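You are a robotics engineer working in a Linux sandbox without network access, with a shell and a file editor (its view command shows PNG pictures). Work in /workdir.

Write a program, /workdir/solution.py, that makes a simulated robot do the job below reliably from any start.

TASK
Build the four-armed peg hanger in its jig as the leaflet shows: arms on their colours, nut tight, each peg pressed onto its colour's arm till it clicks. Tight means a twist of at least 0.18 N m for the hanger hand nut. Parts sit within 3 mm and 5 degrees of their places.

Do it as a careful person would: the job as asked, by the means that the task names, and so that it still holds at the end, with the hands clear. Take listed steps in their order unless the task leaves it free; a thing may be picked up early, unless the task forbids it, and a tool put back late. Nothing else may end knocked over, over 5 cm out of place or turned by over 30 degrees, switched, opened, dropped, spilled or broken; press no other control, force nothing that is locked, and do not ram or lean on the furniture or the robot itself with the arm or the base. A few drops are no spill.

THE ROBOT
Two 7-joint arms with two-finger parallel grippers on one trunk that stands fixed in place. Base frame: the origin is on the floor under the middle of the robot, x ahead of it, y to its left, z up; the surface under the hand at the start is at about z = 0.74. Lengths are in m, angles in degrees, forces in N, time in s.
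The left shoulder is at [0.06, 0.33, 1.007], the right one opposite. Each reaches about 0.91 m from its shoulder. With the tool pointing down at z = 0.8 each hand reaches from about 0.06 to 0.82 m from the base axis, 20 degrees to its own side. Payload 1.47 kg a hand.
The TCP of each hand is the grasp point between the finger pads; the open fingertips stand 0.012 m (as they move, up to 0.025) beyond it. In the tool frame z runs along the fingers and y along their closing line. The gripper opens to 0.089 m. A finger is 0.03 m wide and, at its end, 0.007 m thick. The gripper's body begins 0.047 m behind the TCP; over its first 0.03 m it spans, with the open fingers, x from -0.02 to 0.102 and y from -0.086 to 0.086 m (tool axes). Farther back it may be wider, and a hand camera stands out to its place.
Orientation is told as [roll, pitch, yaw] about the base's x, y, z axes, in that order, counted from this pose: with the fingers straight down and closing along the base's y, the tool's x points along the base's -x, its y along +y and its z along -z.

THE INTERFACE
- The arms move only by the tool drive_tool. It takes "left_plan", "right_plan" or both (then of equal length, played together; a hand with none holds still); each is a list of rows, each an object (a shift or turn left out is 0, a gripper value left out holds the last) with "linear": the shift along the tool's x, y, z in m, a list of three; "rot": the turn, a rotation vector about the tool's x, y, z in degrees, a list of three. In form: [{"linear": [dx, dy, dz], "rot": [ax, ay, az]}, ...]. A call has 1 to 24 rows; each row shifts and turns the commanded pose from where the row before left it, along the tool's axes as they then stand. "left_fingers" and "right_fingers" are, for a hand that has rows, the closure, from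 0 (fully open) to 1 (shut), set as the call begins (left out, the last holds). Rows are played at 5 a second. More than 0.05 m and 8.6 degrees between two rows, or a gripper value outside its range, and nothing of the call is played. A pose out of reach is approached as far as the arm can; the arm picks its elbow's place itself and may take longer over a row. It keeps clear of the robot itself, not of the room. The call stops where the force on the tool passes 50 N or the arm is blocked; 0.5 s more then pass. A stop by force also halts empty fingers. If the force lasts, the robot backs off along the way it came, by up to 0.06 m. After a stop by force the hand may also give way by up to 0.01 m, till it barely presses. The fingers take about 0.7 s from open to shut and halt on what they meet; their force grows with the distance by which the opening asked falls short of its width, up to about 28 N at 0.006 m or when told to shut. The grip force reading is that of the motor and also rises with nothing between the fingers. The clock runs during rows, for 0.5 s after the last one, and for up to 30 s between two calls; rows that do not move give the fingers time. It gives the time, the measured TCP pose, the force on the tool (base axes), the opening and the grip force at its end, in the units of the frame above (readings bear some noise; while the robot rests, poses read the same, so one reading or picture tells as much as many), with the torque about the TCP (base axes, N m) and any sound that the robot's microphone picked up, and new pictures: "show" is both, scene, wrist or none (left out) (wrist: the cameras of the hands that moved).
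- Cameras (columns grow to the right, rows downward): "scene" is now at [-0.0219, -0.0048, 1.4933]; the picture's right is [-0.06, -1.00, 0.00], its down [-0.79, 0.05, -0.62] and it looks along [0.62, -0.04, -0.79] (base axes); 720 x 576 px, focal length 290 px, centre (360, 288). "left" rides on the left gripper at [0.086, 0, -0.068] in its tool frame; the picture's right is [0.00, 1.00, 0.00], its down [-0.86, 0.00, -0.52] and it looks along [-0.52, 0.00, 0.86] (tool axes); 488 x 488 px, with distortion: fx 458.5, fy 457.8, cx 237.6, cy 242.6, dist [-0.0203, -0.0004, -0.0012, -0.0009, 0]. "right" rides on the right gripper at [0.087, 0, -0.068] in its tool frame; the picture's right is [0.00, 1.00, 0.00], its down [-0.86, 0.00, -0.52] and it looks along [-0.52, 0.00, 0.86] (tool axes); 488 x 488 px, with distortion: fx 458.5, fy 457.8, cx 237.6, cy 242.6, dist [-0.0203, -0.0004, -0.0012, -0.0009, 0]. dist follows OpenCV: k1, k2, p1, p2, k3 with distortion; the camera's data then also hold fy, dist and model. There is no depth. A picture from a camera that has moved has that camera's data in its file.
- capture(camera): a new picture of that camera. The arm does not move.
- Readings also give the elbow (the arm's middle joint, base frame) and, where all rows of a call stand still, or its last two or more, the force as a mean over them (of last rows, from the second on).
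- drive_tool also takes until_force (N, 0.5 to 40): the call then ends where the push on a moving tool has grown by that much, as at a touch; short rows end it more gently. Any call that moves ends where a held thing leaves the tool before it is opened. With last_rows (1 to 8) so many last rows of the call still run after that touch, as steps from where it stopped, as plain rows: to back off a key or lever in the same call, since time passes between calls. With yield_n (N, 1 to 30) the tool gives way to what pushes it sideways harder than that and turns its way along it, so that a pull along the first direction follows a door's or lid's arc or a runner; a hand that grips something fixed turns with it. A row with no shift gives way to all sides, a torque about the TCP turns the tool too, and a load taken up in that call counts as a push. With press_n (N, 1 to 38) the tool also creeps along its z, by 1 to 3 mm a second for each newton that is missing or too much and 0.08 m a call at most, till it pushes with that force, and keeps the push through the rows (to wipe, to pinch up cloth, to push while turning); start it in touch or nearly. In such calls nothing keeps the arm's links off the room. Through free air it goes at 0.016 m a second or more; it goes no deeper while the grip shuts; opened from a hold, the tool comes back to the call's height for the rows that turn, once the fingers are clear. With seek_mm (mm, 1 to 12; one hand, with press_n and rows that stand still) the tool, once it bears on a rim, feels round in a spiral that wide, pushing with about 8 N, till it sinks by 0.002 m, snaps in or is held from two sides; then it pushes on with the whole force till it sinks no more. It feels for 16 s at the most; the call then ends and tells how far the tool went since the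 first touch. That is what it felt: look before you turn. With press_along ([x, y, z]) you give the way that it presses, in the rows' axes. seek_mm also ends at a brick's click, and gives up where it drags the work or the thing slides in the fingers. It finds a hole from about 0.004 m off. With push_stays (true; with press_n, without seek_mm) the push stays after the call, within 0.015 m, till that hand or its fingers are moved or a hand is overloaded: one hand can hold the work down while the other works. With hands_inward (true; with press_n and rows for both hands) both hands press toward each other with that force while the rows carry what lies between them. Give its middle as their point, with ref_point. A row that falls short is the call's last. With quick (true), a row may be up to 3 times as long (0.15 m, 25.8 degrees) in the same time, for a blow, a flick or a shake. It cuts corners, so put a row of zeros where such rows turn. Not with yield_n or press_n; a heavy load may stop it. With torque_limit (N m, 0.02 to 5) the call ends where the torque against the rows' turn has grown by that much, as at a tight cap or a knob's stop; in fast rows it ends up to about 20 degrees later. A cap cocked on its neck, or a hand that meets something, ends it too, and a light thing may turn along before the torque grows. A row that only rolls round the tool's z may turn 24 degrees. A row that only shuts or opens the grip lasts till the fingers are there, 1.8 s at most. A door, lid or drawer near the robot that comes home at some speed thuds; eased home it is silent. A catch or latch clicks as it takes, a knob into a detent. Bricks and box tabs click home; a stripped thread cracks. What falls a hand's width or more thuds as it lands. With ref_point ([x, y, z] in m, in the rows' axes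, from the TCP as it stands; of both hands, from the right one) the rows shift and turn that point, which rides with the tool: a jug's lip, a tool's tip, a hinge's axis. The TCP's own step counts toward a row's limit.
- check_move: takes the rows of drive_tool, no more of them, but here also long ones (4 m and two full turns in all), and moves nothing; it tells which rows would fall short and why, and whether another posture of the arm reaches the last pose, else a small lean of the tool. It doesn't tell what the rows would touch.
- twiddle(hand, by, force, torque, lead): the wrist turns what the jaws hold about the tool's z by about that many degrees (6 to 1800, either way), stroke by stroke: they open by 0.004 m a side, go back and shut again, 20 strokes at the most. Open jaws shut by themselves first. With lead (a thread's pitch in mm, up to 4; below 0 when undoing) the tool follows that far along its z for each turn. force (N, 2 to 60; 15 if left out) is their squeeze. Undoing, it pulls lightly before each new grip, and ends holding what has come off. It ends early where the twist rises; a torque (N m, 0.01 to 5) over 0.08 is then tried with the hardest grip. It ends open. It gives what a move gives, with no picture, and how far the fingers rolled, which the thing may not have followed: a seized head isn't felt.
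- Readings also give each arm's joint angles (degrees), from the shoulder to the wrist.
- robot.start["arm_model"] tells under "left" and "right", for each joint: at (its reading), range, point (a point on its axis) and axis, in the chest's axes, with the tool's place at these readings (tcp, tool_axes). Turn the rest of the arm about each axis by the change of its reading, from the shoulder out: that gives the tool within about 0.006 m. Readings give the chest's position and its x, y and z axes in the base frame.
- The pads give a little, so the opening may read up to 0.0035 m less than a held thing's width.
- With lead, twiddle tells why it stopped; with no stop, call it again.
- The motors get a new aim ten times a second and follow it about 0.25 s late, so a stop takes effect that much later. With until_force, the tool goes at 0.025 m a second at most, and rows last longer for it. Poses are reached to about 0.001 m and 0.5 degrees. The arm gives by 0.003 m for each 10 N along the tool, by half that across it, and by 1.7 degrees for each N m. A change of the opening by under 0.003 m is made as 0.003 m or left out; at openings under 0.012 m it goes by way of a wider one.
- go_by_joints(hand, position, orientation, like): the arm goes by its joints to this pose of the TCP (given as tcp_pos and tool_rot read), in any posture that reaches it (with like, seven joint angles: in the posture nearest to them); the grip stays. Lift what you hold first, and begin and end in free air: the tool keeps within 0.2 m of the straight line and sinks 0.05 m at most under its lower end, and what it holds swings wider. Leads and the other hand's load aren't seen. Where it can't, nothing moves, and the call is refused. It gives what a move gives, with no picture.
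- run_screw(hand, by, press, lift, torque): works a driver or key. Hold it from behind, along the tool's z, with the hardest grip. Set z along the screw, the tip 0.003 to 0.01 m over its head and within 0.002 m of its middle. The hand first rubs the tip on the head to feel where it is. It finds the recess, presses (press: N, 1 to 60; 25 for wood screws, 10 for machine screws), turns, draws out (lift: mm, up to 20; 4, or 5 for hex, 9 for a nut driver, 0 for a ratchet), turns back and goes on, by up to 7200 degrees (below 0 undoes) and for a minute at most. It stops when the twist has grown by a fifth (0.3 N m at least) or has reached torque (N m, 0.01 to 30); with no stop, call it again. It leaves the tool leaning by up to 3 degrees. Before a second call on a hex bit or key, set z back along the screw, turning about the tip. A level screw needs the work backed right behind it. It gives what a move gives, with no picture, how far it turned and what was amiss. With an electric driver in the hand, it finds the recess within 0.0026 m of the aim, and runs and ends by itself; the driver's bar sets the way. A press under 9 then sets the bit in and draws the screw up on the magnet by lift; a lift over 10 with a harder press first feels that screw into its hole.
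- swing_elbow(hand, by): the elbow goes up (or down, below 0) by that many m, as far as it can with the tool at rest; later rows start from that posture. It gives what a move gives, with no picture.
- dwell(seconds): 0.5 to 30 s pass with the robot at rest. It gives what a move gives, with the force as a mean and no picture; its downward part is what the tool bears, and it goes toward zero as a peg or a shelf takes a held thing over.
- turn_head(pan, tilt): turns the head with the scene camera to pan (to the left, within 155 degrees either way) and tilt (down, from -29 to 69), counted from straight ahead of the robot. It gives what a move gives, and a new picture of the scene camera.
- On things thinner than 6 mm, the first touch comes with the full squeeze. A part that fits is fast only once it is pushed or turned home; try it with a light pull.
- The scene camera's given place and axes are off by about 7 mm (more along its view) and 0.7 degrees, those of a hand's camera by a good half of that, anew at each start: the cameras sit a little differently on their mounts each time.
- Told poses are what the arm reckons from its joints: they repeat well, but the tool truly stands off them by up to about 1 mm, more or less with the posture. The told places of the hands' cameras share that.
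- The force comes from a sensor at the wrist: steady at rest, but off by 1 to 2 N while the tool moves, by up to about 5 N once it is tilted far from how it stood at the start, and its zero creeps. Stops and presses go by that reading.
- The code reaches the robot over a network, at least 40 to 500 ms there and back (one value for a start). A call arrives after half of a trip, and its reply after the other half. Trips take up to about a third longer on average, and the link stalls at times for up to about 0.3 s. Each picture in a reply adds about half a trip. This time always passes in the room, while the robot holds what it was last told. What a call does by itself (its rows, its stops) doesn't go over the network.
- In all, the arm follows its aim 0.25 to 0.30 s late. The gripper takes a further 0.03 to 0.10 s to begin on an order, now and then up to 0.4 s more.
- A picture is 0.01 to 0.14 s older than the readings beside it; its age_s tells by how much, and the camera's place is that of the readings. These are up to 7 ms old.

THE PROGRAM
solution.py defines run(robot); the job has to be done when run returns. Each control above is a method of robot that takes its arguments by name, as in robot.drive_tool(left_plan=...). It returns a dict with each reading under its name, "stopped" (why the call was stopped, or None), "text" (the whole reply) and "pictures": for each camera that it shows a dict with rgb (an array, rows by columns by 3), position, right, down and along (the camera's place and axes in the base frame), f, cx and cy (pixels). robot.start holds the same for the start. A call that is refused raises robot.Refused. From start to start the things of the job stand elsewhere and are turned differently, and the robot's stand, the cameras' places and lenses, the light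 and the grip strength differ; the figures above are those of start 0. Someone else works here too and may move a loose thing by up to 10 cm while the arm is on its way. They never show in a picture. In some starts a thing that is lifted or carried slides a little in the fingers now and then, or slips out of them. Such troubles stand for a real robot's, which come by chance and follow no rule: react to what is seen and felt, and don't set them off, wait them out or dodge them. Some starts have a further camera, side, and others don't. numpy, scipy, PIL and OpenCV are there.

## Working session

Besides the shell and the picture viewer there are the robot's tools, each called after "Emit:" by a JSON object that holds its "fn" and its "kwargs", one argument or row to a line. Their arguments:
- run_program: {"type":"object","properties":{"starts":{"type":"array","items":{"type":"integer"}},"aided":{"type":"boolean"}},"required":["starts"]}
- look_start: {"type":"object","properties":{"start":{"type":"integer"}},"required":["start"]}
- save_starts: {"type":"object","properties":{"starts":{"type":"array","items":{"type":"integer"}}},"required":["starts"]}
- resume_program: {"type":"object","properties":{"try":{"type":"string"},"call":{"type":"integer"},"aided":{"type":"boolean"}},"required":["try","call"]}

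Start 0 reads:
t: 0.0
left_tcp_pos: [0.3772, 0.1058, 1.1077]
left_tool_rot: [0.0, 0.0, 0.0]
left_force: [0.1, 0.0, 0.0]
left_wrist_torque: [0.0, 0.01, -0.01]
left_grip_width: 0.0887
left_grip_force: 0.1
left_joint angles: [63.7, -18.7, -23.1, 111.0, -7.2, 86.3, -137.8]
left_elbow: [0.0569, 0.3819, 1.3]
right_tcp_pos: [0.3598, -0.155, 1.1354]
right_tool_rot: [0.0, -0.1, 0.1]
right_force: [0.1, -0.2, -0.2]
right_wrist_torque: [0.03, 0.01, 0.0]
right_grip_width: 0.0887
right_grip_force: 0.1
right_joint angles: [56.2, -25.5, -18.8, 112.1, -8.0, 92.1, -141.3]
right_elbow: [0.0291, -0.4068, 1.2929]
chest position: [-0.0001, -0.0, 1.0071]
chest axes: [[1.0, -0.0002, 0.0], [0.0002, 1.0, 0.0], [0.0, 0.0, 1.0]]
head pan, tilt: [-3.4, 51.9]
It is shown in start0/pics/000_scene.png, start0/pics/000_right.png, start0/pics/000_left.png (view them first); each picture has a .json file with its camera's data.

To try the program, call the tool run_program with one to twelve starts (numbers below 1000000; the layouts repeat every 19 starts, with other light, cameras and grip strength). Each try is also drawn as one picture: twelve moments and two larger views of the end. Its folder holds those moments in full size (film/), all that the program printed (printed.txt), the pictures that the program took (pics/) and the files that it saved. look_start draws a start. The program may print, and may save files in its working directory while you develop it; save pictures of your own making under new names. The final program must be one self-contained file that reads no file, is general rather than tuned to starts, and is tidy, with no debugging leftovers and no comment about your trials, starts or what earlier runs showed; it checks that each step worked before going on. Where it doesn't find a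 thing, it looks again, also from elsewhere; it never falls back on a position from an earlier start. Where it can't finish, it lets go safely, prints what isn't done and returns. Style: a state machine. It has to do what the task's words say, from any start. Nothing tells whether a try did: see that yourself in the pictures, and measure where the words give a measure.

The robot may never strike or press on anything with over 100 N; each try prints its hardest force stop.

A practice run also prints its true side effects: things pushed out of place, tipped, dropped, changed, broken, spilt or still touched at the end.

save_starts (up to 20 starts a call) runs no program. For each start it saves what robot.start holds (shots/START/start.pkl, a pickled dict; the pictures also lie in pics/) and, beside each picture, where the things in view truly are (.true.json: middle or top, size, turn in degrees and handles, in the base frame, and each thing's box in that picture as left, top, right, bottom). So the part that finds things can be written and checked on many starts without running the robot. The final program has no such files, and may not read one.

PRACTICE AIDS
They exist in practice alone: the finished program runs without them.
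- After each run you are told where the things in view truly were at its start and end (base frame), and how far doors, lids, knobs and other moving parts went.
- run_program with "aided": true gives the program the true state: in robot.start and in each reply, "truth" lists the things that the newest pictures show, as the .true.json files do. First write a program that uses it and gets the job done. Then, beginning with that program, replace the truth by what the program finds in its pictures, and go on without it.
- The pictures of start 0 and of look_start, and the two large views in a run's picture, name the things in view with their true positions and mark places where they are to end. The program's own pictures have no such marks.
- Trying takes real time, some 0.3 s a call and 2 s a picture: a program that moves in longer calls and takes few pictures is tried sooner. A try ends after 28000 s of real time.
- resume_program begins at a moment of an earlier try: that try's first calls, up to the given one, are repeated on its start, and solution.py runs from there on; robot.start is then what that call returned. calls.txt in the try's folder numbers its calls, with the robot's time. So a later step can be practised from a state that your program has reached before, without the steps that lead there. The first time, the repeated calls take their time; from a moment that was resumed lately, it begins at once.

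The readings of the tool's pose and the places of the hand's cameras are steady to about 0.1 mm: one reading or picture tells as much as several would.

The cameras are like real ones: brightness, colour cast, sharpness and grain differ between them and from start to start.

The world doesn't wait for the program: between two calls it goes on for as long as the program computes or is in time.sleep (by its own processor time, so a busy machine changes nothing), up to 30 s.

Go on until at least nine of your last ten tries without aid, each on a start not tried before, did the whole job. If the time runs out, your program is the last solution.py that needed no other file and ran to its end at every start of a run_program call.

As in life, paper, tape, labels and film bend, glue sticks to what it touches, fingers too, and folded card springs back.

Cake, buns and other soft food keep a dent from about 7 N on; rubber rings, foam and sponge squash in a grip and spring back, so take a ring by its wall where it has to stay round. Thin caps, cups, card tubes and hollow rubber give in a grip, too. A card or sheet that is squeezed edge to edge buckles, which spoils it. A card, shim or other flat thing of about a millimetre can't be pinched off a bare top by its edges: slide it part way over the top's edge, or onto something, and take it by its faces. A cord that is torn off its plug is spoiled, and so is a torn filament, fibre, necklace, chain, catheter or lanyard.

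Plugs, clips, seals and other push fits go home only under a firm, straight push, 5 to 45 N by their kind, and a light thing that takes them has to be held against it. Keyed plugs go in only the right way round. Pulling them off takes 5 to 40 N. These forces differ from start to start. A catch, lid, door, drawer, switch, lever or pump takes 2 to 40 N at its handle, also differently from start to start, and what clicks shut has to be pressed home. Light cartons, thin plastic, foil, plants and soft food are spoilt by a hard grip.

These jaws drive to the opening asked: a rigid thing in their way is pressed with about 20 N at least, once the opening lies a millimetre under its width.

```bash
cd /workdir; ls -laR . | head -50; cat start0/pics/*.json; nproc; free -g; python3 -c "import cv2, scipy, numpy; print(cv2.__version__, scipy.__version__, numpy.__version__)"
```

```text
.:
total 16
drwxr-xr-x  4 agent agent 4096 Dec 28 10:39 .
drwxr-xr-x 22 root  root  4096 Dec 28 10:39 ..
drwxr-xr-x  2 agent agent 4096 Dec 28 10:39 pics
drwxr-xr-x  3 agent agent 4096 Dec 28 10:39 start0

./pics:
total 8
drwxr-xr-x 2 agent agent 4096 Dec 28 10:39 .
drwxr-xr-x 4 agent agent 4096 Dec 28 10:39 ..

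./start0:
total 12
drwxr-xr-x 3 agent agent 4096 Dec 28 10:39 .
drwxr-xr-x 4 agent agent 4096 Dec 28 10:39 ..
drwxr-xr-x 2 agent agent 4096 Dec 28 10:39 pics

./start0/pics:
total 1304
drwxr-xr-x 2 agent agent   4096 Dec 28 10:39 .
drwxr-xr-x 3 agent agent   4096 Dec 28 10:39 ..
-rw-r--r-- 1 agent agent    272 Jan  1  1970 000_left.json
-rw-r--r-- 1 agent agent 343633 Jan  1  1970 000_left.png
-rw-r--r-- 1 agent agent    277 Jan  1  1970 000_right.json
-rw-r--r-- 1 agent agent 323862 Jan  1  1970 000_right.png
-rw-r--r-- 1 agent agent    201 Jan  1  1970 000_scene.json
-rw-r--r-- 1 agent agent 640010 Jan  1  1970 000_scene.png
{"position": [0.29, 0.106, 1.1762], "right": [-0.0003, 1.0, 0.0018], "down": [0.855, -0.0007, 0.5186], "along": [0.5186, 0.0018, -0.855], "f": 458.5, "cx": 237.6, "cy": 242.6, "fy": 457.8, "dist": [-0.0203, -0.0004, -0.0012, -0.0009, 0], "model": "radial", "age_s": 0.048}{"position": [0.2735, -0.1553, 1.2025], "right": [-0.0016, 1.0, 0.0023], "down": [0.8545, 0.0002, 0.5194], "along": [0.5194, 0.0029, -0.8545], "f": 458.5, "cx": 237.6, "cy": 242.6, "fy": 457.8, "dist": [-0.0203, -0.0004, -0.0012, -0.0009, 0], "model": "radial", "age_s": 0.047}{"position": [-0.0219, -0.0048, 1.4933], "right": [-0.0597, -0.9982, 0.0], "down": [-0.7851, 0.0469, -0.6175], "along": [0.6164, -0.0368, -0.7865], "f": 290.0, "cx": 360.0, "cy": 288.0, "age_s": 0.055}2
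               total        used        free      shared  buff/cache   available
Mem:               3           0           3           0           0           3
Swap:              0           0           0
4.12.0 1.16.1 2.3.5
```

View /workdir/start0/pics/000_scene.png

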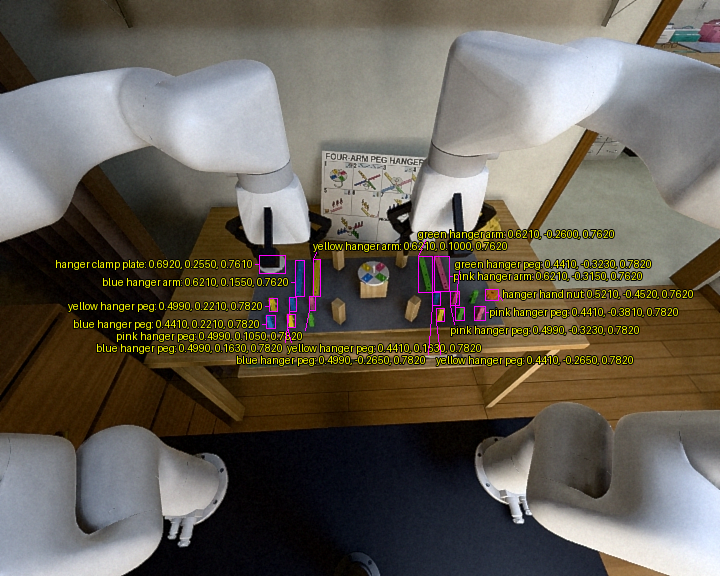

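View /workdir/start0/pics/000_right.png

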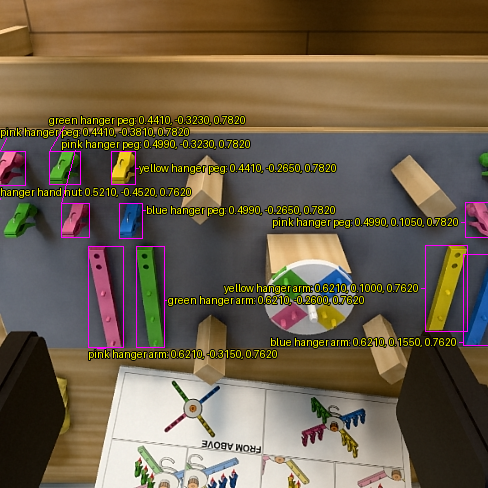

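View /workdir/start0/pics/000_left.png

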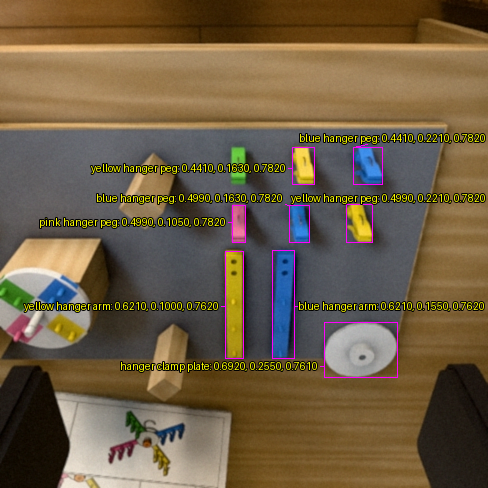

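Emit:
{"fn": "save_starts", "kwargs": {
  "starts": [0,1,2,3,4,5,6,7,8,9,10,11,12,13,14,15,16,17,18]
}}

```text
shots/0: start.pkl, pics/000_scene.true.json, pics/000_right.true.json, pics/000_left.true.json
shots/1: start.pkl, pics/000_scene.true.json, pics/000_right.true.json, pics/000_left.true.json, pics/000_side.true.json
shots/2: start.pkl, pics/000_scene.true.json, pics/000_right.true.json, pics/000_left.true.json
shots/3: start.pkl, pics/000_scene.true.json, pics/000_right.true.json, pics/000_left.true.json
shots/4: start.pkl, pics/000_scene.true.json, pics/000_right.true.json, pics/000_left.true.json, pics/000_side.true.json
shots/5: start.pkl, pics/000_scene.true.json, pics/000_right.true.json, pics/000_left.true.json
shots/6: start.pkl, pics/000_scene.true.json, pics/000_right.true.json, pics/000_left.true.json
shots/7: start.pkl, pics/000_scene.true.json, pics/000_right.true.json, pics/000_left.true.json, pics/000_side.true.json
shots/8: start.pkl, pics/000_scene.true.json, pics/000_right.true.json, pics/000_left.true.json
shots/9: start.pkl, pics/000_scene.true.json, pics/000_right.true.json, pics/000_left.true.json
shots/10: start.pkl, pics/000_scene.true.json, pics/000_right.true.json, pics/000_left.true.json
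shots/11: start.pkl, pics/000_scene.true.json, pics/000_right.true.json, pics/000_left.true.json
shots/12: start.pkl, pics/000_scene.true.json, pics/000_right.true.json, pics/000_left.true.json
shots/13: start.pkl, pics/000_scene.true.json, pics/000_right.true.json, pics/000_left.true.json
shots/14: start.pkl, pics/000_scene.true.json, pics/000_right.true.json, pics/000_left.true.json
shots/15: start.pkl, pics/000_scene.true.json, pics/000_right.true.json, pics/000_left.true.json, pics/000_side.true.json
shots/16: start.pkl, pics/000_scene.true.json, pics/000_right.true.json, pics/000_left.true.json
shots/17: start.pkl, pics/000_scene.true.json, pics/000_right.true.json, pics/000_left.true.json
shots/18: start.pkl, pics/000_scene.true.json, pics/000_right.true.json, pics/000_left.true.json
```

Emit:
{"fn": "look_start", "kwargs": {
  "start": 1
}}

```text
t: 0.0
left_tcp_pos: [0.4521, 0.1, 1.0542]
left_tool_rot: [0.0, 0.0, 0.0]
left_force: [0.0, -0.1, -0.1]
left_wrist_torque: [0.01, 0.0, 0.0]
left_grip_width: 0.089
left_grip_force: 0.0
left_joint angles: [29.3, -4.9, 1.0, 108.0, 0.1, 76.9, -149.6]
left_elbow: [0.084, 0.3163, 1.3029]
right_tcp_pos: [0.3485, -0.1782, 1.1073]
right_tool_rot: [-0.3, 0.0, -0.1]
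right_force: [0.2, 0.2, -0.1]
right_wrist_torque: [-0.04, 0.03, 0.0]
right_grip_width: 0.089
right_grip_force: 0.1
right_joint angles: [67.9, -33.8, -27.5, 120.2, -15.1, 90.7, -135.6]
right_elbow: [0.0358, -0.454, 1.276]
chest position: [0.0001, 0.0, 1.007]
chest axes: [[1.0, -0.0002, 0.0], [0.0002, 1.0, 0.0], [0.0, 0.0, 1.0]]
head pan, tilt: [-6.2, 54.2]
pictures: runs/002_start1/pics/000_scene.png, runs/002_start1/pics/000_right.png, runs/002_start1/pics/000_left.png, runs/002_start1/pics/000_side.png
```

```bash
cd /workdir; ls shots/0 shots/0/pics runs/002_start1/*; cat shots/0/pics/000_scene.true.json; echo; python3 -c "
import pickle
s=pickle.load(open('shots/0/start.pkl','rb'))
for k,v in s.items():
    if k=='pictures':
        for c,p in v.items(): print(c,{a:(b if a!='rgb' else b.shape) for a,b in p.items()})
    else: print(k,repr(v))
"
```

```text
runs/002_start1/pics:
000_left.json
000_left.png
000_right.json
000_right.png
000_scene.json
000_scene.png
000_side.json
000_side.png

shots/0:
pics
start.pkl

shots/0/pics:
000_left.json
000_left.png
000_left.true.json
000_right.json
000_right.png
000_right.true.json
000_scene.json
000_scene.png
000_scene.true.json
{"time_s": 0.0, "things": [{"name": "pink hanger arm", "centre": [0.621, -0.315, 0.762], "size": [0.149, 0.018, 0.017], "yaw": 0.0, "tilt": 0, "foot_top_z": [0.754, 0.771], "box": [434, 256, 449, 291]}, {"name": "yellow hanger arm", "centre": [0.621, 0.1, 0.762], "size": [0.149, 0.018, 0.017], "yaw": 0.0, "tilt": 0, "foot_top_z": [0.754, 0.771], "box": [313, 259, 320, 296]}, {"name": "blue hanger arm", "centre": [0.621, 0.155, 0.762], "size": [0.149, 0.018, 0.017], "yaw": 0.0, "tilt": 0, "foot_top_z": [0.754, 0.771], "box": [295, 260, 304, 296]}, {"name": "green hanger arm", "centre": [0.621, -0.26, 0.762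], "size": [0.149, 0.018, 0.017], "yaw": 0.0, "tilt": 0, "foot_top_z": [0.754, 0.771], "box": [418, 256, 432, 292]}, {"name": "hanger clamp plate", "centre": [0.692, 0.255, 0.761], "size": [0.088, 0.088, 0.014], "yaw": -116.0, "tilt": 0, "foot_top_z": [0.754, 0.768], "box": [259, 255, 285, 273]}, {"name": "hanger hand nut", "centre": [0.521, -0.452, 0.762], "size": [0.032, 0.032, 0.016], "yaw": 7.0, "tilt": 0, "foot_top_z": [0.754, 0.77], "box": [485, 289, 498, 300]}, {"name": "pink hanger peg", "centre": [0.499, -0.323, 0.782], "size": [0.027, 0.012, 0.056], "yaw": 0.0, "tilt": 0, "foot_top_z": [0.754, 0.81], "box": [450, 291, 459, 305]}, {"name": "pink hanger peg", "centre": [0.499, 0.105, 0.782], "size": [0.027, 0.012, 0.056], "yaw": 0.0, "tilt": 0, "foot_top_z": [0.754, 0.81], "box": [309, 296, 315, 310]}, {"name": "pink hanger peg", "centre": [0.441, -0.381, 0.782], "size": [0.027, 0.012, 0.056], "yaw": 0.0, "tilt": 0, "foot_top_z": [0.754, 0.81], "box": [474, 306, 485, 320]}, {"name": "yellow hanger peg", "centre": [0.441, 0.163, 0.782], "size": [0.027, 0.012, 0.056], "yaw": 0.0, "tilt": 0, "foot_top_z": [0.754, 0.81], "box": [287, 314, 295, 327]}, {"name": "yellow hanger peg", "centre": [0.441, -0.265, 0.782], "size": [0.027, 0.012, 0.056], "yaw": 0.0, "tilt": 0, "foot_top_z": [0.754, 0.81], "box": [436, 308, 444, 321]}, {"name": "yellow hanger peg", "centre": [0.499, 0.221, 0.782], "size": [0.027, 0.012, 0.056], "yaw": 0.0, "tilt": 0, "foot_top_z": [0.754, 0.81], "box": [269, 298, 277, 311]}, {"name": "blue hanger peg", "centre": [0.499, 0.163, 0.782], "size": [0.027, 0.012, 0.056], "yaw": 0.0, "tilt": 0, "foot_top_z": [0.754, 0.81], "box": [289, 297, 296, 311]}, {"name": "blue hanger peg", "centre": [0.441, 0.221, 0.782], "size": [0.027, 0.012, 0.056], "yaw": 0.0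, "tilt": 0, "foot_top_z": [0.754, 0.81], "box": [266, 315, 275, 328]}, {"name": "blue hanger peg", "centre": [0.499, -0.265, 0.782], "size": [0.027, 0.012, 0.056], "yaw": 0.0, "tilt": 0, "foot_top_z": [0.754, 0.81], "box": [432, 292, 440, 305]}, {"name": "green hanger peg", "centre": [0.441, -0.323, 0.782], "size": [0.027, 0.012, 0.056], "yaw": 0.0, "tilt": 0, "foot_top_z": [0.754, 0.81], "box": [455, 307, 464, 320]}]}
stopped None
text 't: 0.0\nleft_tcp_pos: [0.3772, 0.1058, 1.1077]\nleft_tool_rot: [0.0, 0.0, 0.0]\nleft_force: [0.1, 0.0, 0.0]\nleft_wrist_torque: [0.0, 0.01, -0.01]\nleft_grip_width: 0.0887\nleft_grip_force: 0.1\nleft_joint angles: [63.7, -18.7, -23.1, 111.0, -7.2, 86.3, -137.8]\nleft_elbow: [0.0569, 0.3819, 1.3]\nright_tcp_pos: [0.3598, -0.155, 1.1354]\nright_tool_rot: [0.0, -0.1, 0.1]\nright_force: [0.1, -0.2, -0.2]\nright_wrist_torque: [0.03, 0.01, 0.0]\nright_grip_width: 0.0887\nright_grip_force: 0.1\nright_joint angles: [56.2, -25.5, -18.8, 112.1, -8.0, 92.1, -141.3]\nright_elbow: [0.0291, -0.4068, 1.2929]\nchest position: [-0.0001, -0.0, 1.0071]\nchest axes: [[1.0, -0.0002, 0.0], [0.0002, 1.0, 0.0], [0.0, 0.0, 1.0]]\nhead pan, tilt: [-3.4, 51.9]'
t 0.0
left_tcp_pos [0.3772, 0.1058, 1.1077]
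left_tool_rot [0.0, 0.0, 0.0]
left_force [0.1, 0.0, 0.0]
left_wrist_torque [0.0, 0.01, -0.01]
left_grip_width 0.0887
left_grip_force 0.1
left_joint angles [63.7, -18.7, -23.1, 111.0, -7.2, 86.3, -137.8]
left_elbow [0.0569, 0.3819, 1.3]
right_tcp_pos [0.3598, -0.155, 1.1354]
right_tool_rot [0.0, -0.1, 0.1]
right_force [0.1, -0.2, -0.2]
right_wrist_torque [0.03, 0.01, 0.0]
right_grip_width 0.0887
right_grip_force 0.1
right_joint angles [56.2, -25.5, -18.8, 112.1, -8.0, 92.1, -141.3]
right_elbow [0.0291, -0.4068, 1.2929]
chest position [-0.0001, -0.0, 1.0071]
chest axes [[1.0, -0.0002, 0.0], [0.0002, 1.0, 0.0], [0.0, 0.0, 1.0]]
head pan, tilt [-3.4, 51.9]
scene {'position': array([-0.0219, -0.0048,  1.4933]), 'right': array([-0.0597, -0.9982,  0.    ]), 'down': array([-0.7851,  0.0469, -0.6175]), 'along': array([ 0.6164, -0.0368, -0.7865]), 'f': 290.0, 'cx': 360.0, 'cy': 288.0, 'age_s': 0.055, 'rgb': (576, 720, 3)}
right {'position': array([ 0.2735, -0.1553,  1.2025]), 'right': array([-0.0016,  1.    ,  0.0023]), 'down': array([8.545e-01, 2.000e-04, 5.194e-01]), 'along': array([ 0.5194,  0.0029, -0.8545]), 'f': 458.5, 'cx': 237.6, 'cy': 242.6, 'fy': 457.8, 'dist': array([-0.0203, -0.0004, -0.0012, -0.0009,  0.    ]), 'model': 'radial', 'age_s': 0.047, 'rgb': (488, 488, 3)}
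left {'position': array([0.29  , 0.106 , 1.1762]), 'right': array([-3.0e-04,  1.0e+00,  1.8e-03]), 'down': array([ 8.550e-01, -7.000e-04,  5.186e-01]), 'along': array([ 0.5186,  0.0018, -0.855 ]), 'f': 458.5, 'cx': 237.6, 'cy': 242.6, 'fy': 457.8, 'dist': array([-0.0203, -0.0004, -0.0012, -0.0009,  0.    ]), 'model': 'radial', 'age_s': 0.048, 'rgb': (488, 488, 3)}
arm_model {'left': {'at': [63.66, -18.68, -23.09, 111.02, -7.25, 86.29, -137.84], 'range': [[-175.0, 175.0], [-116.0, 118.0], [-175.0, 175.0], [-3.0, 181.0], [-175.0, 175.0], [-95.0, 178.0], [-175.0, 175.0]], 'point': [[0.06, 0.33, 0.0], [0.06, 0.33, 0.0], [0.0184, 0.4141, 0.2776], [0.0571, 0.3823, 0.293], [0.3208, 0.1569, 0.3476], [0.3208, 0.1569, 0.3476], [0.3772, 0.1059, 0.2506]], 'axis': [[0.0, 0.0, -1.0], [0.8962, 0.4437, 0.0], [0.1421, -0.2871, -0.9473], [0.6595, 0.7411, -0.1257], [-0.74, 0.6695, 0.0646], [0.6709, 0.7416, 0.0002], [-0.0002, -0.0001, 1.0]], 'slides': [False, False, False, False, False, False, False], 'tcp': [0.3772, 0.1059, 0.1008], 'tool_axes': [[-1.0, -0.0004, -0.0002], [-0.0004, 1.0, 0.0001], [0.0002, 0.0001, -1.0]]}, 'right': {'at': [56.22, -25.49, -18.84, 112.13, -8.0, 92.06, -141.28], 'range': [[-175.0, 175.0], [-116.0, 118.0], [-175.0, 175.0], [-3.0, 181.0], [-175.0, 175.0], [-95.0, 178.0], [-175.0, 175.0]], 'point': [[0.06, -0.33, 0.0], [0.06, -0.33, 0.0], [-0.0101, -0.4348, 0.2645], [0.0289, -0.407, 0.2859], [0.3002, -0.2027, 0.3753], [0.3002, -0.2027, 0.3753], [0.3595, -0.155, 0.2784]], 'axis': [[0.0, 0.0, 1.0], [-0.8312, 0.556, 0.0], [-0.2393, -0.3577, 0.9027], [-0.6246, 0.7685, 0.139], [0.7788, 0.6262, 0.0373], [-0.6266, 0.7793, -0.0001], [0.0012, 0.0008, -1.0]], 'slides': [False, False, False, False, False, False, False], 'tcp': [0.3597, -0.1549, 0.1286], 'tool_axes': [[-1.0,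 -0.0013, -0.0012], [-0.0013, 1.0, 0.0008], [0.0012, 0.0008, -1.0]]}}
```

View /workdir/runs/002_start1/pics/000_scene.png

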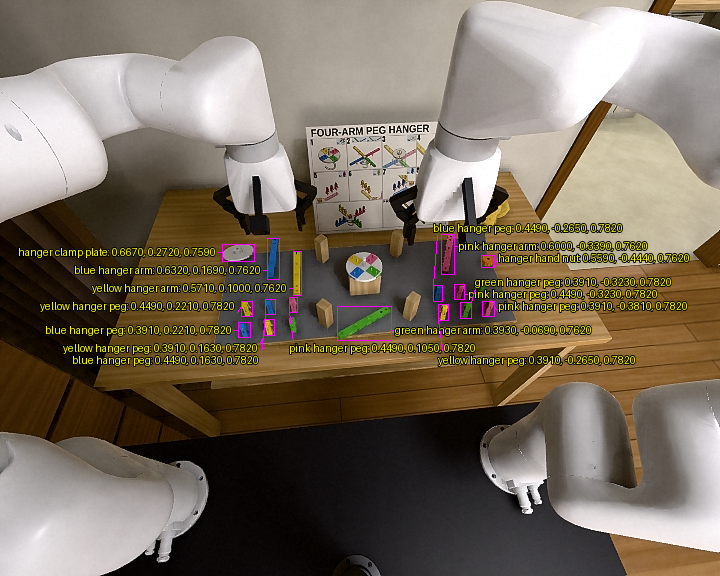

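View /workdir/runs/002_start1/pics/000_side.png

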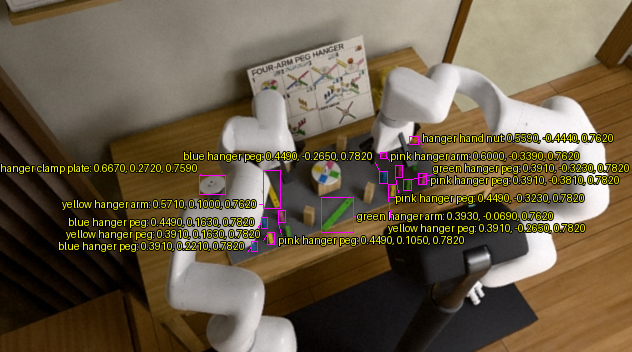

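```bash
cd /workdir; cat > tools_overview.py <<'E'
import pickle, json, numpy as np, cv2
tiles=[]
for s in range(19):
    st=pickle.load(open(f'shots/{s}/start.pkl','rb'))
    p=st['pictures']['scene']
    # rectify to top view at z=0.754
    res=0.0015
    xs=np.arange(0.85,0.28,-res); ys=np.arange(0.5,-0.62,-res)
    X,Y=np.meshgrid(xs,ys,indexing='ij')
    P=np.stack([X,Y,np.full_like(X,0.76)],-1)-p['position']
    z=P@p['along']; u=P@p['right']/z*p['f']+p['cx']; v=P@p['down']/z*p['f']+p['cy']
    im=cv2.remap(p['rgb'],u.astype('f4'),v.astype('f4'),cv2.INTER_CUBIC)
    cv2.putText(im,str(s),(5,25),0,1,(255,0,0),2)
    tiles.append(im)
    th={}
    for c in st['pictures']:
        for t in json.load(open(f'shots/{s}/pics/000_{c}.true.json'))['things']:
            th[(t['name'],tuple(t['centre']))]=t
    print('start',s,st['left_tcp_pos'],st['right_tcp_pos'],st['head pan, tilt'],st['chest position'])
    for k,t in sorted(th.items()):
        if 'peg' in k[0] and t['yaw']==0 and t['tilt']==0: continue
        print('   ',t['name'],t['centre'],t['size'],t['yaw'],t['tilt'],t['foot_top_z'])
    print('    pegs',[(t['name'][0],t['centre'][0],t['centre'][1]) for k,t in sorted(th.items()) if 'peg' in k[0]])
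tiles.append(tiles[0]*0)
for j in range(0,20,6):
    t=tiles[j:j+6]
    while len(t)<6: t.append(tiles[-1])
    m=np.vstack([np.hstack(t[i:i+2]) for i in range(0,6,2)])
    cv2.imwrite(f'pics/over{j//6}.png',m[...,::-1])
E
python3 tools_overview.py
```

```text
start 0 [0.3772, 0.1058, 1.1077] [0.3598, -0.155, 1.1354] [-3.4, 51.9] [-0.0001, -0.0, 1.0071]
    blue hanger arm [0.621, 0.155, 0.762] [0.149, 0.018, 0.017] 0.0 0 [0.754, 0.771]
    green hanger arm [0.621, -0.26, 0.762] [0.149, 0.018, 0.017] 0.0 0 [0.754, 0.771]
    hanger clamp plate [0.692, 0.255, 0.761] [0.088, 0.088, 0.014] -116.0 0 [0.754, 0.768]
    hanger hand nut [0.521, -0.452, 0.762] [0.032, 0.032, 0.016] 7.0 0 [0.754, 0.77]
    pink hanger arm [0.621, -0.315, 0.762] [0.149, 0.018, 0.017] 0.0 0 [0.754, 0.771]
    yellow hanger arm [0.621, 0.1, 0.762] [0.149, 0.018, 0.017] 0.0 0 [0.754, 0.771]
    pegs [('b', 0.441, 0.221), ('b', 0.499, -0.265), ('b', 0.499, 0.163), ('g', 0.441, -0.323), ('p', 0.441, -0.381), ('p', 0.499, -0.323), ('p', 0.499, 0.105), ('y', 0.441, -0.265), ('y', 0.441, 0.163), ('y', 0.499, 0.221)]
start 1 [0.4521, 0.1, 1.0542] [0.3485, -0.1782, 1.1073] [-6.2, 54.2] [0.0001, 0.0, 1.007]
    blue hanger arm [0.632, 0.169, 0.762] [0.149, 0.018, 0.017] 177.0 0 [0.754, 0.771]
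    green hanger arm [0.393, -0.069, 0.762] [0.149, 0.018, 0.017] 117.0 0 [0.754, 0.771]
    hanger clamp plate [0.667, 0.272, 0.759] [0.088, 0.088, 0.014] -74.0 17 [0.736, 0.783]
    hanger hand nut [0.559, -0.444, 0.762] [0.032, 0.032, 0.016] 108.0 0 [0.754, 0.77]
    pink hanger arm [0.6, -0.339, 0.762] [0.149, 0.018, 0.017] 159.0 0 [0.754, 0.771]
    yellow hanger arm [0.571, 0.1, 0.762] [0.149, 0.018, 0.017] 0.0 0 [0.754, 0.771]
    pegs [('b', 0.391, 0.221), ('b', 0.449, -0.265), ('b', 0.449, 0.163), ('g', 0.391, -0.323), ('p', 0.391, -0.381), ('p', 0.449, -0.323), ('p', 0.449, 0.105), ('y', 0.391, -0.265), ('y', 0.391, 0.163), ('y', 0.449, 0.221)]
start 2 [0.4362, 0.1547, 1.0575] [0.3636, -0.1452, 1.1057] [-0.8, 56.9] [-0.0, 0.0, 1.007]
    blue hanger arm [0.521, 0.205, 0.762] [0.149, 0.018, 0.017] 0.0 0 [0.754, 0.771]
    green hanger arm [0.482, -0.138, 0.762] [0.149, 0.018, 0.017] -160.0 0 [0.754, 0.771]
    hanger clamp plate [0.46, 0.357, 0.759] [0.088, 0.088, 0.014] 21.0 17 [0.736, 0.782]
    hanger hand nut [0.445, -0.407, 0.762] [0.032, 0.032, 0.016] 72.0 0 [0.754, 0.77]
    pink hanger arm [0.521, -0.265, 0.762] [0.149, 0.018, 0.017] 0.0 0 [0.754, 0.771]
    yellow hanger arm [0.521, 0.15, 0.762] [0.149, 0.018, 0.017] 0.0 0 [0.754, 0.771]
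    pegs [('b', 0.341, 0.271), ('b', 0.399, -0.215), ('b', 0.399, 0.213), ('g', 0.341, -0.273), ('p', 0.341, -0.331), ('p', 0.399, -0.273), ('p', 0.399, 0.155), ('y', 0.341, -0.215), ('y', 0.341, 0.213), ('y', 0.399, 0.271)]
start 3 [0.4353, 0.1567, 1.0623] [0.3748, -0.1152, 1.152] [-0.6, 54.1] [0.0001, 0.0001, 1.0068]
    blue hanger arm [0.671, 0.027, 0.759] [0.149, 0.018, 0.017] -102.0 26 [0.74, 0.777]
    green hanger arm [0.5, -0.147, 0.762] [0.149, 0.018, 0.017] -167.0 0 [0.754, 0.771]
    hanger clamp plate [0.635, 0.348, 0.761] [0.088, 0.088, 0.014] 30.0 0 [0.754, 0.768]
    hanger hand nut [0.351, -0.402, 0.756] [0.032, 0.032, 0.016] 27.0 46 [0.736, 0.777]
    pink hanger arm [0.571, -0.265, 0.762] [0.149, 0.018, 0.017] 0.0 0 [0.754, 0.771]
    yellow hanger arm [0.571, 0.15, 0.762] [0.149, 0.018, 0.017] 0.0 0 [0.754, 0.771]
    pegs [('b', 0.391, 0.271), ('b', 0.449, -0.215), ('b', 0.449, 0.213), ('g', 0.391, -0.273), ('p', 0.391, -0.331), ('p', 0.449, -0.273), ('p', 0.449, 0.155), ('y', 0.391, -0.215), ('y', 0.391, 0.213), ('y', 0.449, 0.271)]
start 4 [0.409, 0.2169, 1.068] [0.3788, -0.0985, 1.1034] [2.1, 50.1] [-0.0, 0.0002, 1.007]
    blue hanger arm [0.731, 0.299, 0.762] [0.149, 0.018, 0.017] -127.0 0 [0.754, 0.771]
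    green hanger arm [0.636, -0.07, 0.762] [0.149, 0.018, 0.017] -170.0 0 [0.754, 0.771]
    hanger clamp plate [0.511, 0.405, 0.76] [0.088, 0.088, 0.014] 171.0 18 [0.738, 0.782]
    hanger hand nut [0.63, -0.325, 0.762] [0.032, 0.032, 0.016] 146.0 0 [0.754, 0.77]
    pink hanger arm [0.671, -0.215, 0.762] [0.149, 0.018, 0.017] 0.0 0 [0.754, 0.771]
    yellow hanger arm [0.671, 0.2, 0.762] [0.149, 0.018, 0.017] 0.0 0 [0.754, 0.771]
    pegs [('b', 0.491, 0.321), ('b', 0.549, -0.165), ('b', 0.549, 0.263), ('g', 0.491, -0.223), ('p', 0.491, -0.281), ('p', 0.549, -0.223), ('p', 0.549, 0.205), ('y', 0.491, -0.165), ('y', 0.491, 0.263), ('y', 0.549, 0.321)]Traceback (most recent call last):
  File "/workdir/tools_overview.py", line 19, in <module>
    print('start',s,st['left_tcp_pos'],st['right_tcp_pos'],st['head pan, tilt'],st['chest position'])
                                                           ~~^^^^^^^^^^^^^^^^^^
KeyError: 'head pan, tilt'
```

```bash
cd /workdir; sed -i "s/st\['head pan, tilt'\],st\['chest position'\]/st.get('head pan, tilt'),st.get('chest position')/" tools_overview.py; python3 tools_overview.py | tail -n +41; python3 -c "
import pickle
s=pickle.load(open('shots/5/start.pkl','rb'));print(s['text'])
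for c,p in s['pictures'].items(): print(c,{a:(b if a!='rgb' else b.shape) for a,b in p.items()})"
```

```text
start 5 [0.3543, 0.1668, 1.1012] [0.3753, -0.113, 1.1608] None [-0.0001, -0.0002, 1.007]
    blue hanger arm [0.6, 0.208, 0.762] [0.149, 0.018, 0.017] 2.0 0 [0.754, 0.771]
    green hanger arm [0.607, -0.169, 0.762] [0.149, 0.018, 0.017] -23.0 0 [0.754, 0.771]
    hanger clamp plate [0.607, 0.33, 0.761] [0.088, 0.088, 0.014] 0.0 0 [0.754, 0.768]
    hanger hand nut [0.478, -0.4, 0.762] [0.032, 0.032, 0.016] 132.0 0 [0.754, 0.77]
    pink hanger arm [0.571, -0.265, 0.762] [0.149, 0.018, 0.017] 0.0 0 [0.754, 0.771]
    yellow hanger arm [0.571, 0.15, 0.762] [0.149, 0.018, 0.017] 0.0 0 [0.754, 0.771]
    pegs [('b', 0.391, 0.271), ('b', 0.449, -0.215), ('b', 0.449, 0.213), ('g', 0.391, -0.273), ('p', 0.391, -0.331), ('p', 0.449, -0.273), ('p', 0.449, 0.155), ('y', 0.391, -0.215), ('y', 0.391, 0.213), ('y', 0.449, 0.271)]
start 6 [0.37, 0.1289, 1.1473] [0.3627, -0.1478, 1.1138] None [-0.0002, 0.0001, 1.0069]
    blue hanger arm [0.571, 0.155, 0.762] [0.149, 0.018, 0.017] 0.0 0 [0.754, 0.771]
    green hanger arm [0.571, -0.26, 0.762] [0.149, 0.018, 0.017] 0.0 0 [0.754, 0.771]
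    hanger clamp plate [0.651, 0.286, 0.761] [0.088, 0.088, 0.014] -21.0 0 [0.754, 0.768]
    hanger hand nut [0.608, -0.432, 0.762] [0.032, 0.032, 0.016] 10.0 0 [0.754, 0.77]
    pink hanger arm [0.571, -0.315, 0.762] [0.149, 0.018, 0.017] 0.0 0 [0.754, 0.771]
    yellow hanger arm [0.571, 0.1, 0.762] [0.149, 0.018, 0.017] 0.0 0 [0.754, 0.771]
    pegs [('b', 0.391, 0.221), ('b', 0.449, -0.265), ('b', 0.449, 0.163), ('g', 0.391, -0.323), ('p', 0.391, -0.381), ('p', 0.449, -0.323), ('p', 0.449, 0.105), ('y', 0.391, -0.265), ('y', 0.391, 0.163), ('y', 0.449, 0.221)]
start 7 [0.4177, 0.1997, 1.0809] [0.3619, -0.1499, 1.1574] [-6.6, 59.4] [-0.0002, -0.0, 1.007]
    blue hanger arm [0.555, 0.22, 0.762] [0.149, 0.018, 0.017] -5.0 0 [0.754, 0.771]
    green hanger arm [0.591, -0.084, 0.747] [0.149, 0.018, 0.017] -90.0 137 [0.735, 0.76]
    hanger clamp plate [0.446, 0.311, 0.761] [0.088, 0.088, 0.014] 149.0 0 [0.754, 0.768]
    hanger hand nut [0.382, -0.403, 0.762] [0.032, 0.032, 0.016] 97.0 0 [0.754, 0.77]
    pink hanger arm [0.485, -0.304, 0.762] [0.149, 0.018, 0.017] 65.0 0 [0.754, 0.771]
    yellow hanger arm [0.471, 0.15, 0.762] [0.149, 0.018, 0.017] 0.0 0 [0.754, 0.771]
    pegs [('b', 0.291, 0.271), ('b', 0.349, -0.215), ('b', 0.349, 0.213), ('g', 0.291, -0.273), ('p', 0.291, -0.331), ('p', 0.349, -0.273), ('p', 0.349, 0.155), ('y', 0.291, -0.215), ('y', 0.291, 0.213), ('y', 0.349, 0.271)]
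start 8 [0.361, 0.1516, 1.0919] [0.3493, -0.1769, 1.1145] None [0.0001, -0.0001, 1.0069]
    blue hanger arm [0.671, 0.155, 0.762] [0.149, 0.018, 0.017] 0.0 0 [0.754, 0.771]
    green hanger arm [0.748, -0.162, 0.762] [0.149, 0.018, 0.017] 84.0 0 [0.754, 0.771]
    hanger clamp plate [0.606, 0.308, 0.759] [0.088, 0.088, 0.014] 84.0 16 [0.739, 0.779]
    hanger hand nut [0.598, -0.382, 0.762] [0.032, 0.032, 0.016] -32.0 0 [0.754, 0.77]
    pink hanger arm [0.717, -0.306, 0.762] [0.149, 0.018, 0.017] 168.0 0 [0.754, 0.771]
    yellow hanger arm [0.671, 0.1, 0.762] [0.149, 0.018, 0.017] 0.0 0 [0.754, 0.771]
    pegs [('b', 0.491, 0.221), ('b', 0.549, -0.265), ('b', 0.549, 0.163), ('g', 0.491, -0.323), ('p', 0.491, -0.381), ('p', 0.549, -0.323), ('p', 0.549, 0.105), ('y', 0.491, -0.265), ('y', 0.491, 0.163), ('y', 0.549, 0.221)]
start 9 [0.3569, 0.1611, 1.1167] [0.4309, -0.1684, 1.0731] [-3.8, 56.0] [-0.0001, -0.0001, 1.0069]
    blue hanger arm [0.521, 0.205, 0.762] [0.149, 0.018, 0.017] 0.0 0 [0.754, 0.771]
    green hanger arm [0.475, -0.172, 0.762] [0.149, 0.018, 0.017] 170.0 0 [0.754, 0.771]
    hanger clamp plate [0.525, 0.363, 0.758] [0.088, 0.088, 0.014] -103.0 15 [0.738, 0.778]
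    hanger hand nut [0.364, -0.431, 0.748] [0.032, 0.032, 0.016] 8.0 0 [0.74, 0.756]
    pink hanger arm [0.521, -0.265, 0.762] [0.149, 0.018, 0.017] 0.0 0 [0.754, 0.771]
    yellow hanger arm [0.622, 0.057, 0.757] [0.149, 0.018, 0.017] -98.0 30 [0.74, 0.775]
    pegs [('b', 0.341, 0.271), ('b', 0.399, -0.215), ('b', 0.399, 0.213), ('g', 0.341, -0.273), ('p', 0.341, -0.331), ('p', 0.399, -0.273), ('p', 0.399, 0.155), ('y', 0.341, -0.215), ('y', 0.341, 0.213), ('y', 0.399, 0.271)]
start 10 [0.4212, 0.1929, 1.0639] [0.3659, -0.1404, 1.1326] None [0.0001, -0.0, 1.007]
    blue hanger arm [0.671, 0.205, 0.762] [0.149, 0.018, 0.017] 0.0 0 [0.754, 0.771]
    green hanger arm [0.625, -0.163, 0.762] [0.149, 0.018, 0.017] 57.0 0 [0.754, 0.771]
    hanger clamp plate [0.745, 0.299, 0.761] [0.088, 0.088, 0.014] -62.0 0 [0.754, 0.768]
    hanger hand nut [0.737, -0.37, 0.762] [0.032, 0.032, 0.016] 82.0 0 [0.754, 0.77]
    pink hanger arm [0.671, -0.265, 0.762] [0.149, 0.018, 0.017] 0.0 0 [0.754, 0.771]
    yellow hanger arm [0.793, 0.006, 0.747] [0.149, 0.018, 0.017] 93.0 137 [0.735, 0.76]
    pegs [('b', 0.491, 0.271), ('b', 0.549, -0.215), ('b', 0.549, 0.213), ('g', 0.491, -0.273), ('p', 0.491, -0.331), ('p', 0.549, -0.273), ('p', 0.549, 0.155), ('y', 0.491, -0.215), ('y', 0.491, 0.213), ('y', 0.549, 0.271)]
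start 11 [0.339, 0.1958, 1.1486] [0.3674, -0.1351, 1.1549] None [0.0, 0.0, 1.0071]
    blue hanger arm [0.621, 0.255, 0.762] [0.149, 0.018, 0.017] 0.0 0 [0.754, 0.771]
    green hanger arm [0.621, -0.16, 0.762] [0.149, 0.018, 0.017] 0.0 0 [0.754, 0.771]
    hanger clamp plate [0.688, 0.397, 0.761] [0.088, 0.088, 0.014] 94.0 0 [0.754, 0.768]
    hanger hand nut [0.61, -0.332, 0.762] [0.032, 0.032, 0.016] 135.0 0 [0.754, 0.77]
    pink hanger arm [0.621, -0.215, 0.762] [0.149, 0.018, 0.017] 0.0 0 [0.754, 0.771]
    yellow hanger arm [0.621, 0.2, 0.762] [0.149, 0.018, 0.017] 0.0 0 [0.754, 0.771]
    pegs [('b', 0.441, 0.321), ('b', 0.499, -0.165), ('b', 0.499, 0.263), ('g', 0.441, -0.223), ('p', 0.441, -0.281), ('p', 0.499, -0.223), ('p', 0.499, 0.205), ('y', 0.441, -0.165), ('y', 0.441, 0.263), ('y', 0.499, 0.321)]
start 12 [0.3993, 0.2336, 1.0983] [0.3736, -0.1161, 1.1275] [0.2, 59.7] [-0.0, -0.0, 1.007]
    blue hanger arm [0.493, 0.154, 0.762] [0.149, 0.018, 0.017] -122.0 0 [0.754, 0.771]
    green hanger arm [0.281, 0.008, 0.762] [0.149, 0.018, 0.017] -147.0 0 [0.754, 0.771]
    hanger clamp plate [0.515, 0.352, 0.761] [0.088, 0.088, 0.014] 103.0 19 [0.737, 0.784]
    hanger hand nut [0.438, -0.385, 0.762] [0.032, 0.032, 0.016] -101.0 0 [0.754, 0.77]
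    pink hanger arm [0.548, -0.281, 0.762] [0.149, 0.018, 0.017] 177.0 0 [0.754, 0.771]
    yellow hanger arm [0.586, 0.155, 0.747] [0.149, 0.018, 0.017] 95.0 137 [0.735, 0.76]
    pegs [('b', 0.291, 0.271), ('b', 0.349, -0.215), ('b', 0.349, 0.213), ('g', 0.291, -0.273), ('p', 0.291, -0.331), ('p', 0.349, -0.273), ('p', 0.349, 0.155), ('y', 0.291, -0.215), ('y', 0.291, 0.213), ('y', 0.349, 0.271)]
start 13 [0.4364, 0.1542, 1.0722] [0.3716, -0.1243, 1.1555] [-3.2, 54.7] [0.0001, -0.0001, 1.0069]
    blue hanger arm [0.571, 0.205, 0.762] [0.149, 0.018, 0.017] 0.0 0 [0.754, 0.771]
    green hanger arm [0.571, -0.21, 0.762] [0.149, 0.018, 0.017] 0.0 0 [0.754, 0.771]
    hanger clamp plate [0.527, 0.363, 0.758] [0.088, 0.088, 0.014] -9.0 15 [0.738, 0.777]
    hanger hand nut [0.473, -0.439, 0.748] [0.032, 0.032, 0.016] -31.0 0 [0.74, 0.756]
    pink hanger arm [0.571, -0.265, 0.762] [0.149, 0.018, 0.017] 0.0 0 [0.754, 0.771]
    yellow hanger arm [0.571, 0.15, 0.762] [0.149, 0.018, 0.017] 0.0 0 [0.754, 0.771]
    pegs [('b', 0.391, 0.271), ('b', 0.449, -0.215), ('b', 0.449, 0.213), ('g', 0.391, -0.273), ('p', 0.391, -0.331), ('p', 0.449, -0.273), ('p', 0.449, 0.155), ('y', 0.391, -0.215), ('y', 0.391, 0.213), ('y', 0.449, 0.271)]
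start 14 [0.4275, 0.1761, 1.0676] [0.3565, -0.1615, 1.1512] [-4.5, 51.9] [0.0001, -0.0001, 1.0068]
    blue hanger arm [0.621, 0.155, 0.762] [0.149, 0.018, 0.017] 0.0 0 [0.754, 0.771]
    green hanger arm [0.621, -0.26, 0.762] [0.149, 0.018, 0.017] 0.0 0 [0.754, 0.771]
    hanger clamp plate [0.635, 0.313, 0.758] [0.088, 0.088, 0.014] 168.0 15 [0.738, 0.778]
    hanger hand nut [0.521, -0.473, 0.755] [0.032, 0.032, 0.016] 67.0 34 [0.737, 0.773]
    pink hanger arm [0.692, -0.326, 0.762] [0.149, 0.018, 0.017] -178.0 0 [0.754, 0.771]
    yellow hanger arm [0.621, 0.1, 0.762] [0.149, 0.018, 0.017] 0.0 0 [0.754, 0.771]
    pegs [('b', 0.441, 0.221), ('b', 0.499, -0.265), ('b', 0.499, 0.163), ('g', 0.441, -0.323), ('p', 0.441, -0.381), ('p', 0.499, -0.323), ('p', 0.499, 0.105), ('y', 0.441, -0.265), ('y', 0.441, 0.163), ('y', 0.499, 0.221)]
start 15 [0.3693, 0.1296, 1.1264] [0.3621, -0.149, 1.1] [-1.9, 51.9] [0.0001, 0.0002, 1.007]
    blue hanger arm [0.571, 0.155, 0.762] [0.149, 0.018, 0.017] 0.0 0 [0.754, 0.771]
    green hanger arm [0.637, -0.118, 0.762] [0.149, 0.018, 0.017] -134.0 0 [0.754, 0.771]
    hanger clamp plate [0.481, 0.31, 0.758] [0.088, 0.088, 0.014] -71.0 16 [0.737, 0.78]
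    hanger hand nut [0.468, -0.451, 0.762] [0.032, 0.032, 0.016] -8.0 0 [0.754, 0.77]
    pink hanger arm [0.601, -0.312, 0.762] [0.149, 0.018, 0.017] -23.0 0 [0.754, 0.771]
    yellow hanger arm [0.67, 0.214, 0.761] [0.149, 0.018, 0.017] -167.0 10 [0.74, 0.782]
    pegs [('b', 0.391, 0.221), ('b', 0.449, -0.265), ('b', 0.449, 0.163), ('g', 0.391, -0.323), ('p', 0.391, -0.381), ('p', 0.449, -0.323), ('p', 0.449, 0.105), ('y', 0.391, -0.265), ('y', 0.391, 0.163), ('y', 0.449, 0.221)]
start 16 [0.4293, 0.1732, 1.0561] [0.3465, -0.182, 1.1421] [-3.8, 53.2] [-0.0001, 0.0, 1.007]
    blue hanger arm [0.621, 0.155, 0.762] [0.149, 0.018, 0.017] 0.0 0 [0.754, 0.771]
    green hanger arm [0.397, -0.068, 0.759] [0.149, 0.018, 0.017] -62.0 15 [0.74, 0.778]
    hanger clamp plate [0.473, 0.295, 0.761] [0.088, 0.088, 0.014] 10.0 0 [0.754, 0.768]
    hanger hand nut [0.555, -0.391, 0.762] [0.032, 0.032, 0.016] 28.0 0 [0.754, 0.77]
    pink hanger arm [0.655, -0.314, 0.762] [0.149, 0.018, 0.017] 2.0 0 [0.754, 0.771]
    yellow hanger arm [0.621, 0.1, 0.762] [0.149, 0.018, 0.017] 0.0 0 [0.754, 0.771]
    pegs [('b', 0.441, 0.221), ('b', 0.499, -0.265), ('b', 0.499, 0.163), ('g', 0.441, -0.323), ('p', 0.441, -0.381), ('p', 0.499, -0.323), ('p', 0.499, 0.105), ('y', 0.441, -0.265), ('y', 0.441, 0.163), ('y', 0.499, 0.221)]
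start 17 [0.4269, 0.179, 1.0709] [0.4016, -0.2297, 1.1083] [-5.5, 50.2] [0.0001, 0.0, 1.007]
    blue hanger arm [0.718, 0.153, 0.762] [0.149, 0.018, 0.017] 179.0 0 [0.754, 0.771]
    green hanger arm [0.492, -0.108, 0.762] [0.149, 0.018, 0.017] 129.0 0 [0.754, 0.771]
    hanger clamp plate [0.711, 0.266, 0.761] [0.088, 0.088, 0.014] -88.0 0 [0.754, 0.768]
    hanger hand nut [0.712, -0.412, 0.762] [0.032, 0.032, 0.016] -59.0 0 [0.754, 0.77]
    pink hanger arm [0.72, -0.335, 0.762] [0.149, 0.018, 0.017] 161.0 0 [0.754, 0.771]
    yellow hanger arm [0.671, 0.1, 0.762] [0.149, 0.018, 0.017] 0.0 0 [0.754, 0.771]
    pegs [('b', 0.491, 0.221), ('b', 0.549, -0.265), ('b', 0.549, 0.163), ('g', 0.491, -0.323), ('p', 0.491, -0.381), ('p', 0.549, -0.323), ('p', 0.549, 0.105), ('y', 0.491, -0.265), ('y', 0.491, 0.163), ('y', 0.549, 0.221)]
start 18 [0.3473, 0.1807, 1.1576] [0.3703, -0.1269, 1.1499] None [-0.0001, -0.0, 1.007]
    blue hanger arm [0.721, 0.205, 0.762] [0.149, 0.018, 0.017] 0.0 0 [0.754, 0.771]
    green hanger arm [0.741, -0.178, 0.762] [0.149, 0.018, 0.017] -164.0 0 [0.754, 0.771]
    hanger clamp plate [0.546, 0.348, 0.761] [0.088, 0.088, 0.014] -100.0 0 [0.754, 0.768]
    hanger hand nut [0.579, -0.401, 0.762] [0.032, 0.032, 0.016] 67.0 0 [0.754, 0.77]
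    pink hanger arm [0.767, -0.292, 0.762] [0.149, 0.018, 0.017] 166.0 0 [0.754, 0.771]
    yellow hanger arm [0.771, 0.153, 0.762] [0.149, 0.018, 0.017] -166.0 0 [0.754, 0.771]
    pegs [('b', 0.541, 0.271), ('b', 0.599, -0.215), ('b', 0.599, 0.213), ('g', 0.541, -0.273), ('p', 0.541, -0.331), ('p', 0.599, -0.273), ('p', 0.599, 0.155), ('y', 0.541, -0.215), ('y', 0.541, 0.213), ('y', 0.599, 0.271)]
t: 0.0
left_tcp_pos: [0.3543, 0.1668, 1.1012]
left_tool_rot: [0.0, 0.0, 0.0]
left_force: [-0.1, 0.0, -0.1]
left_wrist_torque: [0.0, -0.02, 0.0]
left_grip_width: 0.0888
left_grip_force: 0.0
left_joint angles: [62.2, -30.4, -24.0, 120.2, -11.9, 88.1, -138.4]
left_elbow: [0.029, 0.435, 1.2841]
right_tcp_pos: [0.3753, -0.113, 1.1608]
right_tool_rot: [0.1, 0.0, -0.1]
right_force: [0.1, 0.0, 0.0]
right_wrist_torque: [-0.01, 0.01, 0.0]
right_grip_width: 0.0888
right_grip_force: 0.1
right_joint angles: [56.7, -16.7, -17.6, 101.2, -5.0, 94.7, -140.5]
right_elbow: [0.053, -0.369, 1.302]
chest position: [-0.0001, -0.0002, 1.007]
chest axes: [[1.0, -0.0002, 0.0], [0.0002, 1.0, 0.0], [0.0, 0.0, 1.0]]
scene {'position': array([-0.4655,  0.2839,  1.6956]), 'right': array([-0.3743, -0.9273,  0.    ]), 'down': array([-0.5744,  0.2319, -0.785 ]), 'along': array([ 0.7279, -0.2939, -0.6195]), 'f': 791.3, 'cx': 360.0, 'cy': 288.0, 'age_s': 0.046, 'rgb': (576, 720, 3)}
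right {'position': array([ 0.2889, -0.1134,  1.2276]), 'right': array([8.e-04, 1.e+00, 4.e-04]), 'down': array([ 8.552e-01, -8.000e-04,  5.182e-01]), 'along': array([ 5.182e-01, -1.000e-04, -8.552e-01]), 'f': 458.5, 'cx': 237.6, 'cy': 242.6, 'fy': 457.8, 'dist': array([-0.0203, -0.0004, -0.0012, -0.0009,  0.    ]), 'model': 'radial', 'age_s': 0.03, 'rgb': (488, 488, 3)}
left {'position': array([0.2677, 0.1671, 1.1695]), 'right': array([-0.e+00,  1.e+00, -4.e-04]), 'down': array([8.555e-01, 3.000e-04, 5.178e-01]), 'along': array([ 5.178e-01, -4.000e-04, -8.555e-01]), 'f': 458.5, 'cx': 237.6, 'cy': 242.6, 'fy': 457.8, 'dist': array([-0.0203, -0.0004, -0.0012, -0.0009,  0.    ]), 'model': 'radial', 'age_s': 0.035, 'rgb': (488, 488, 3)}
```

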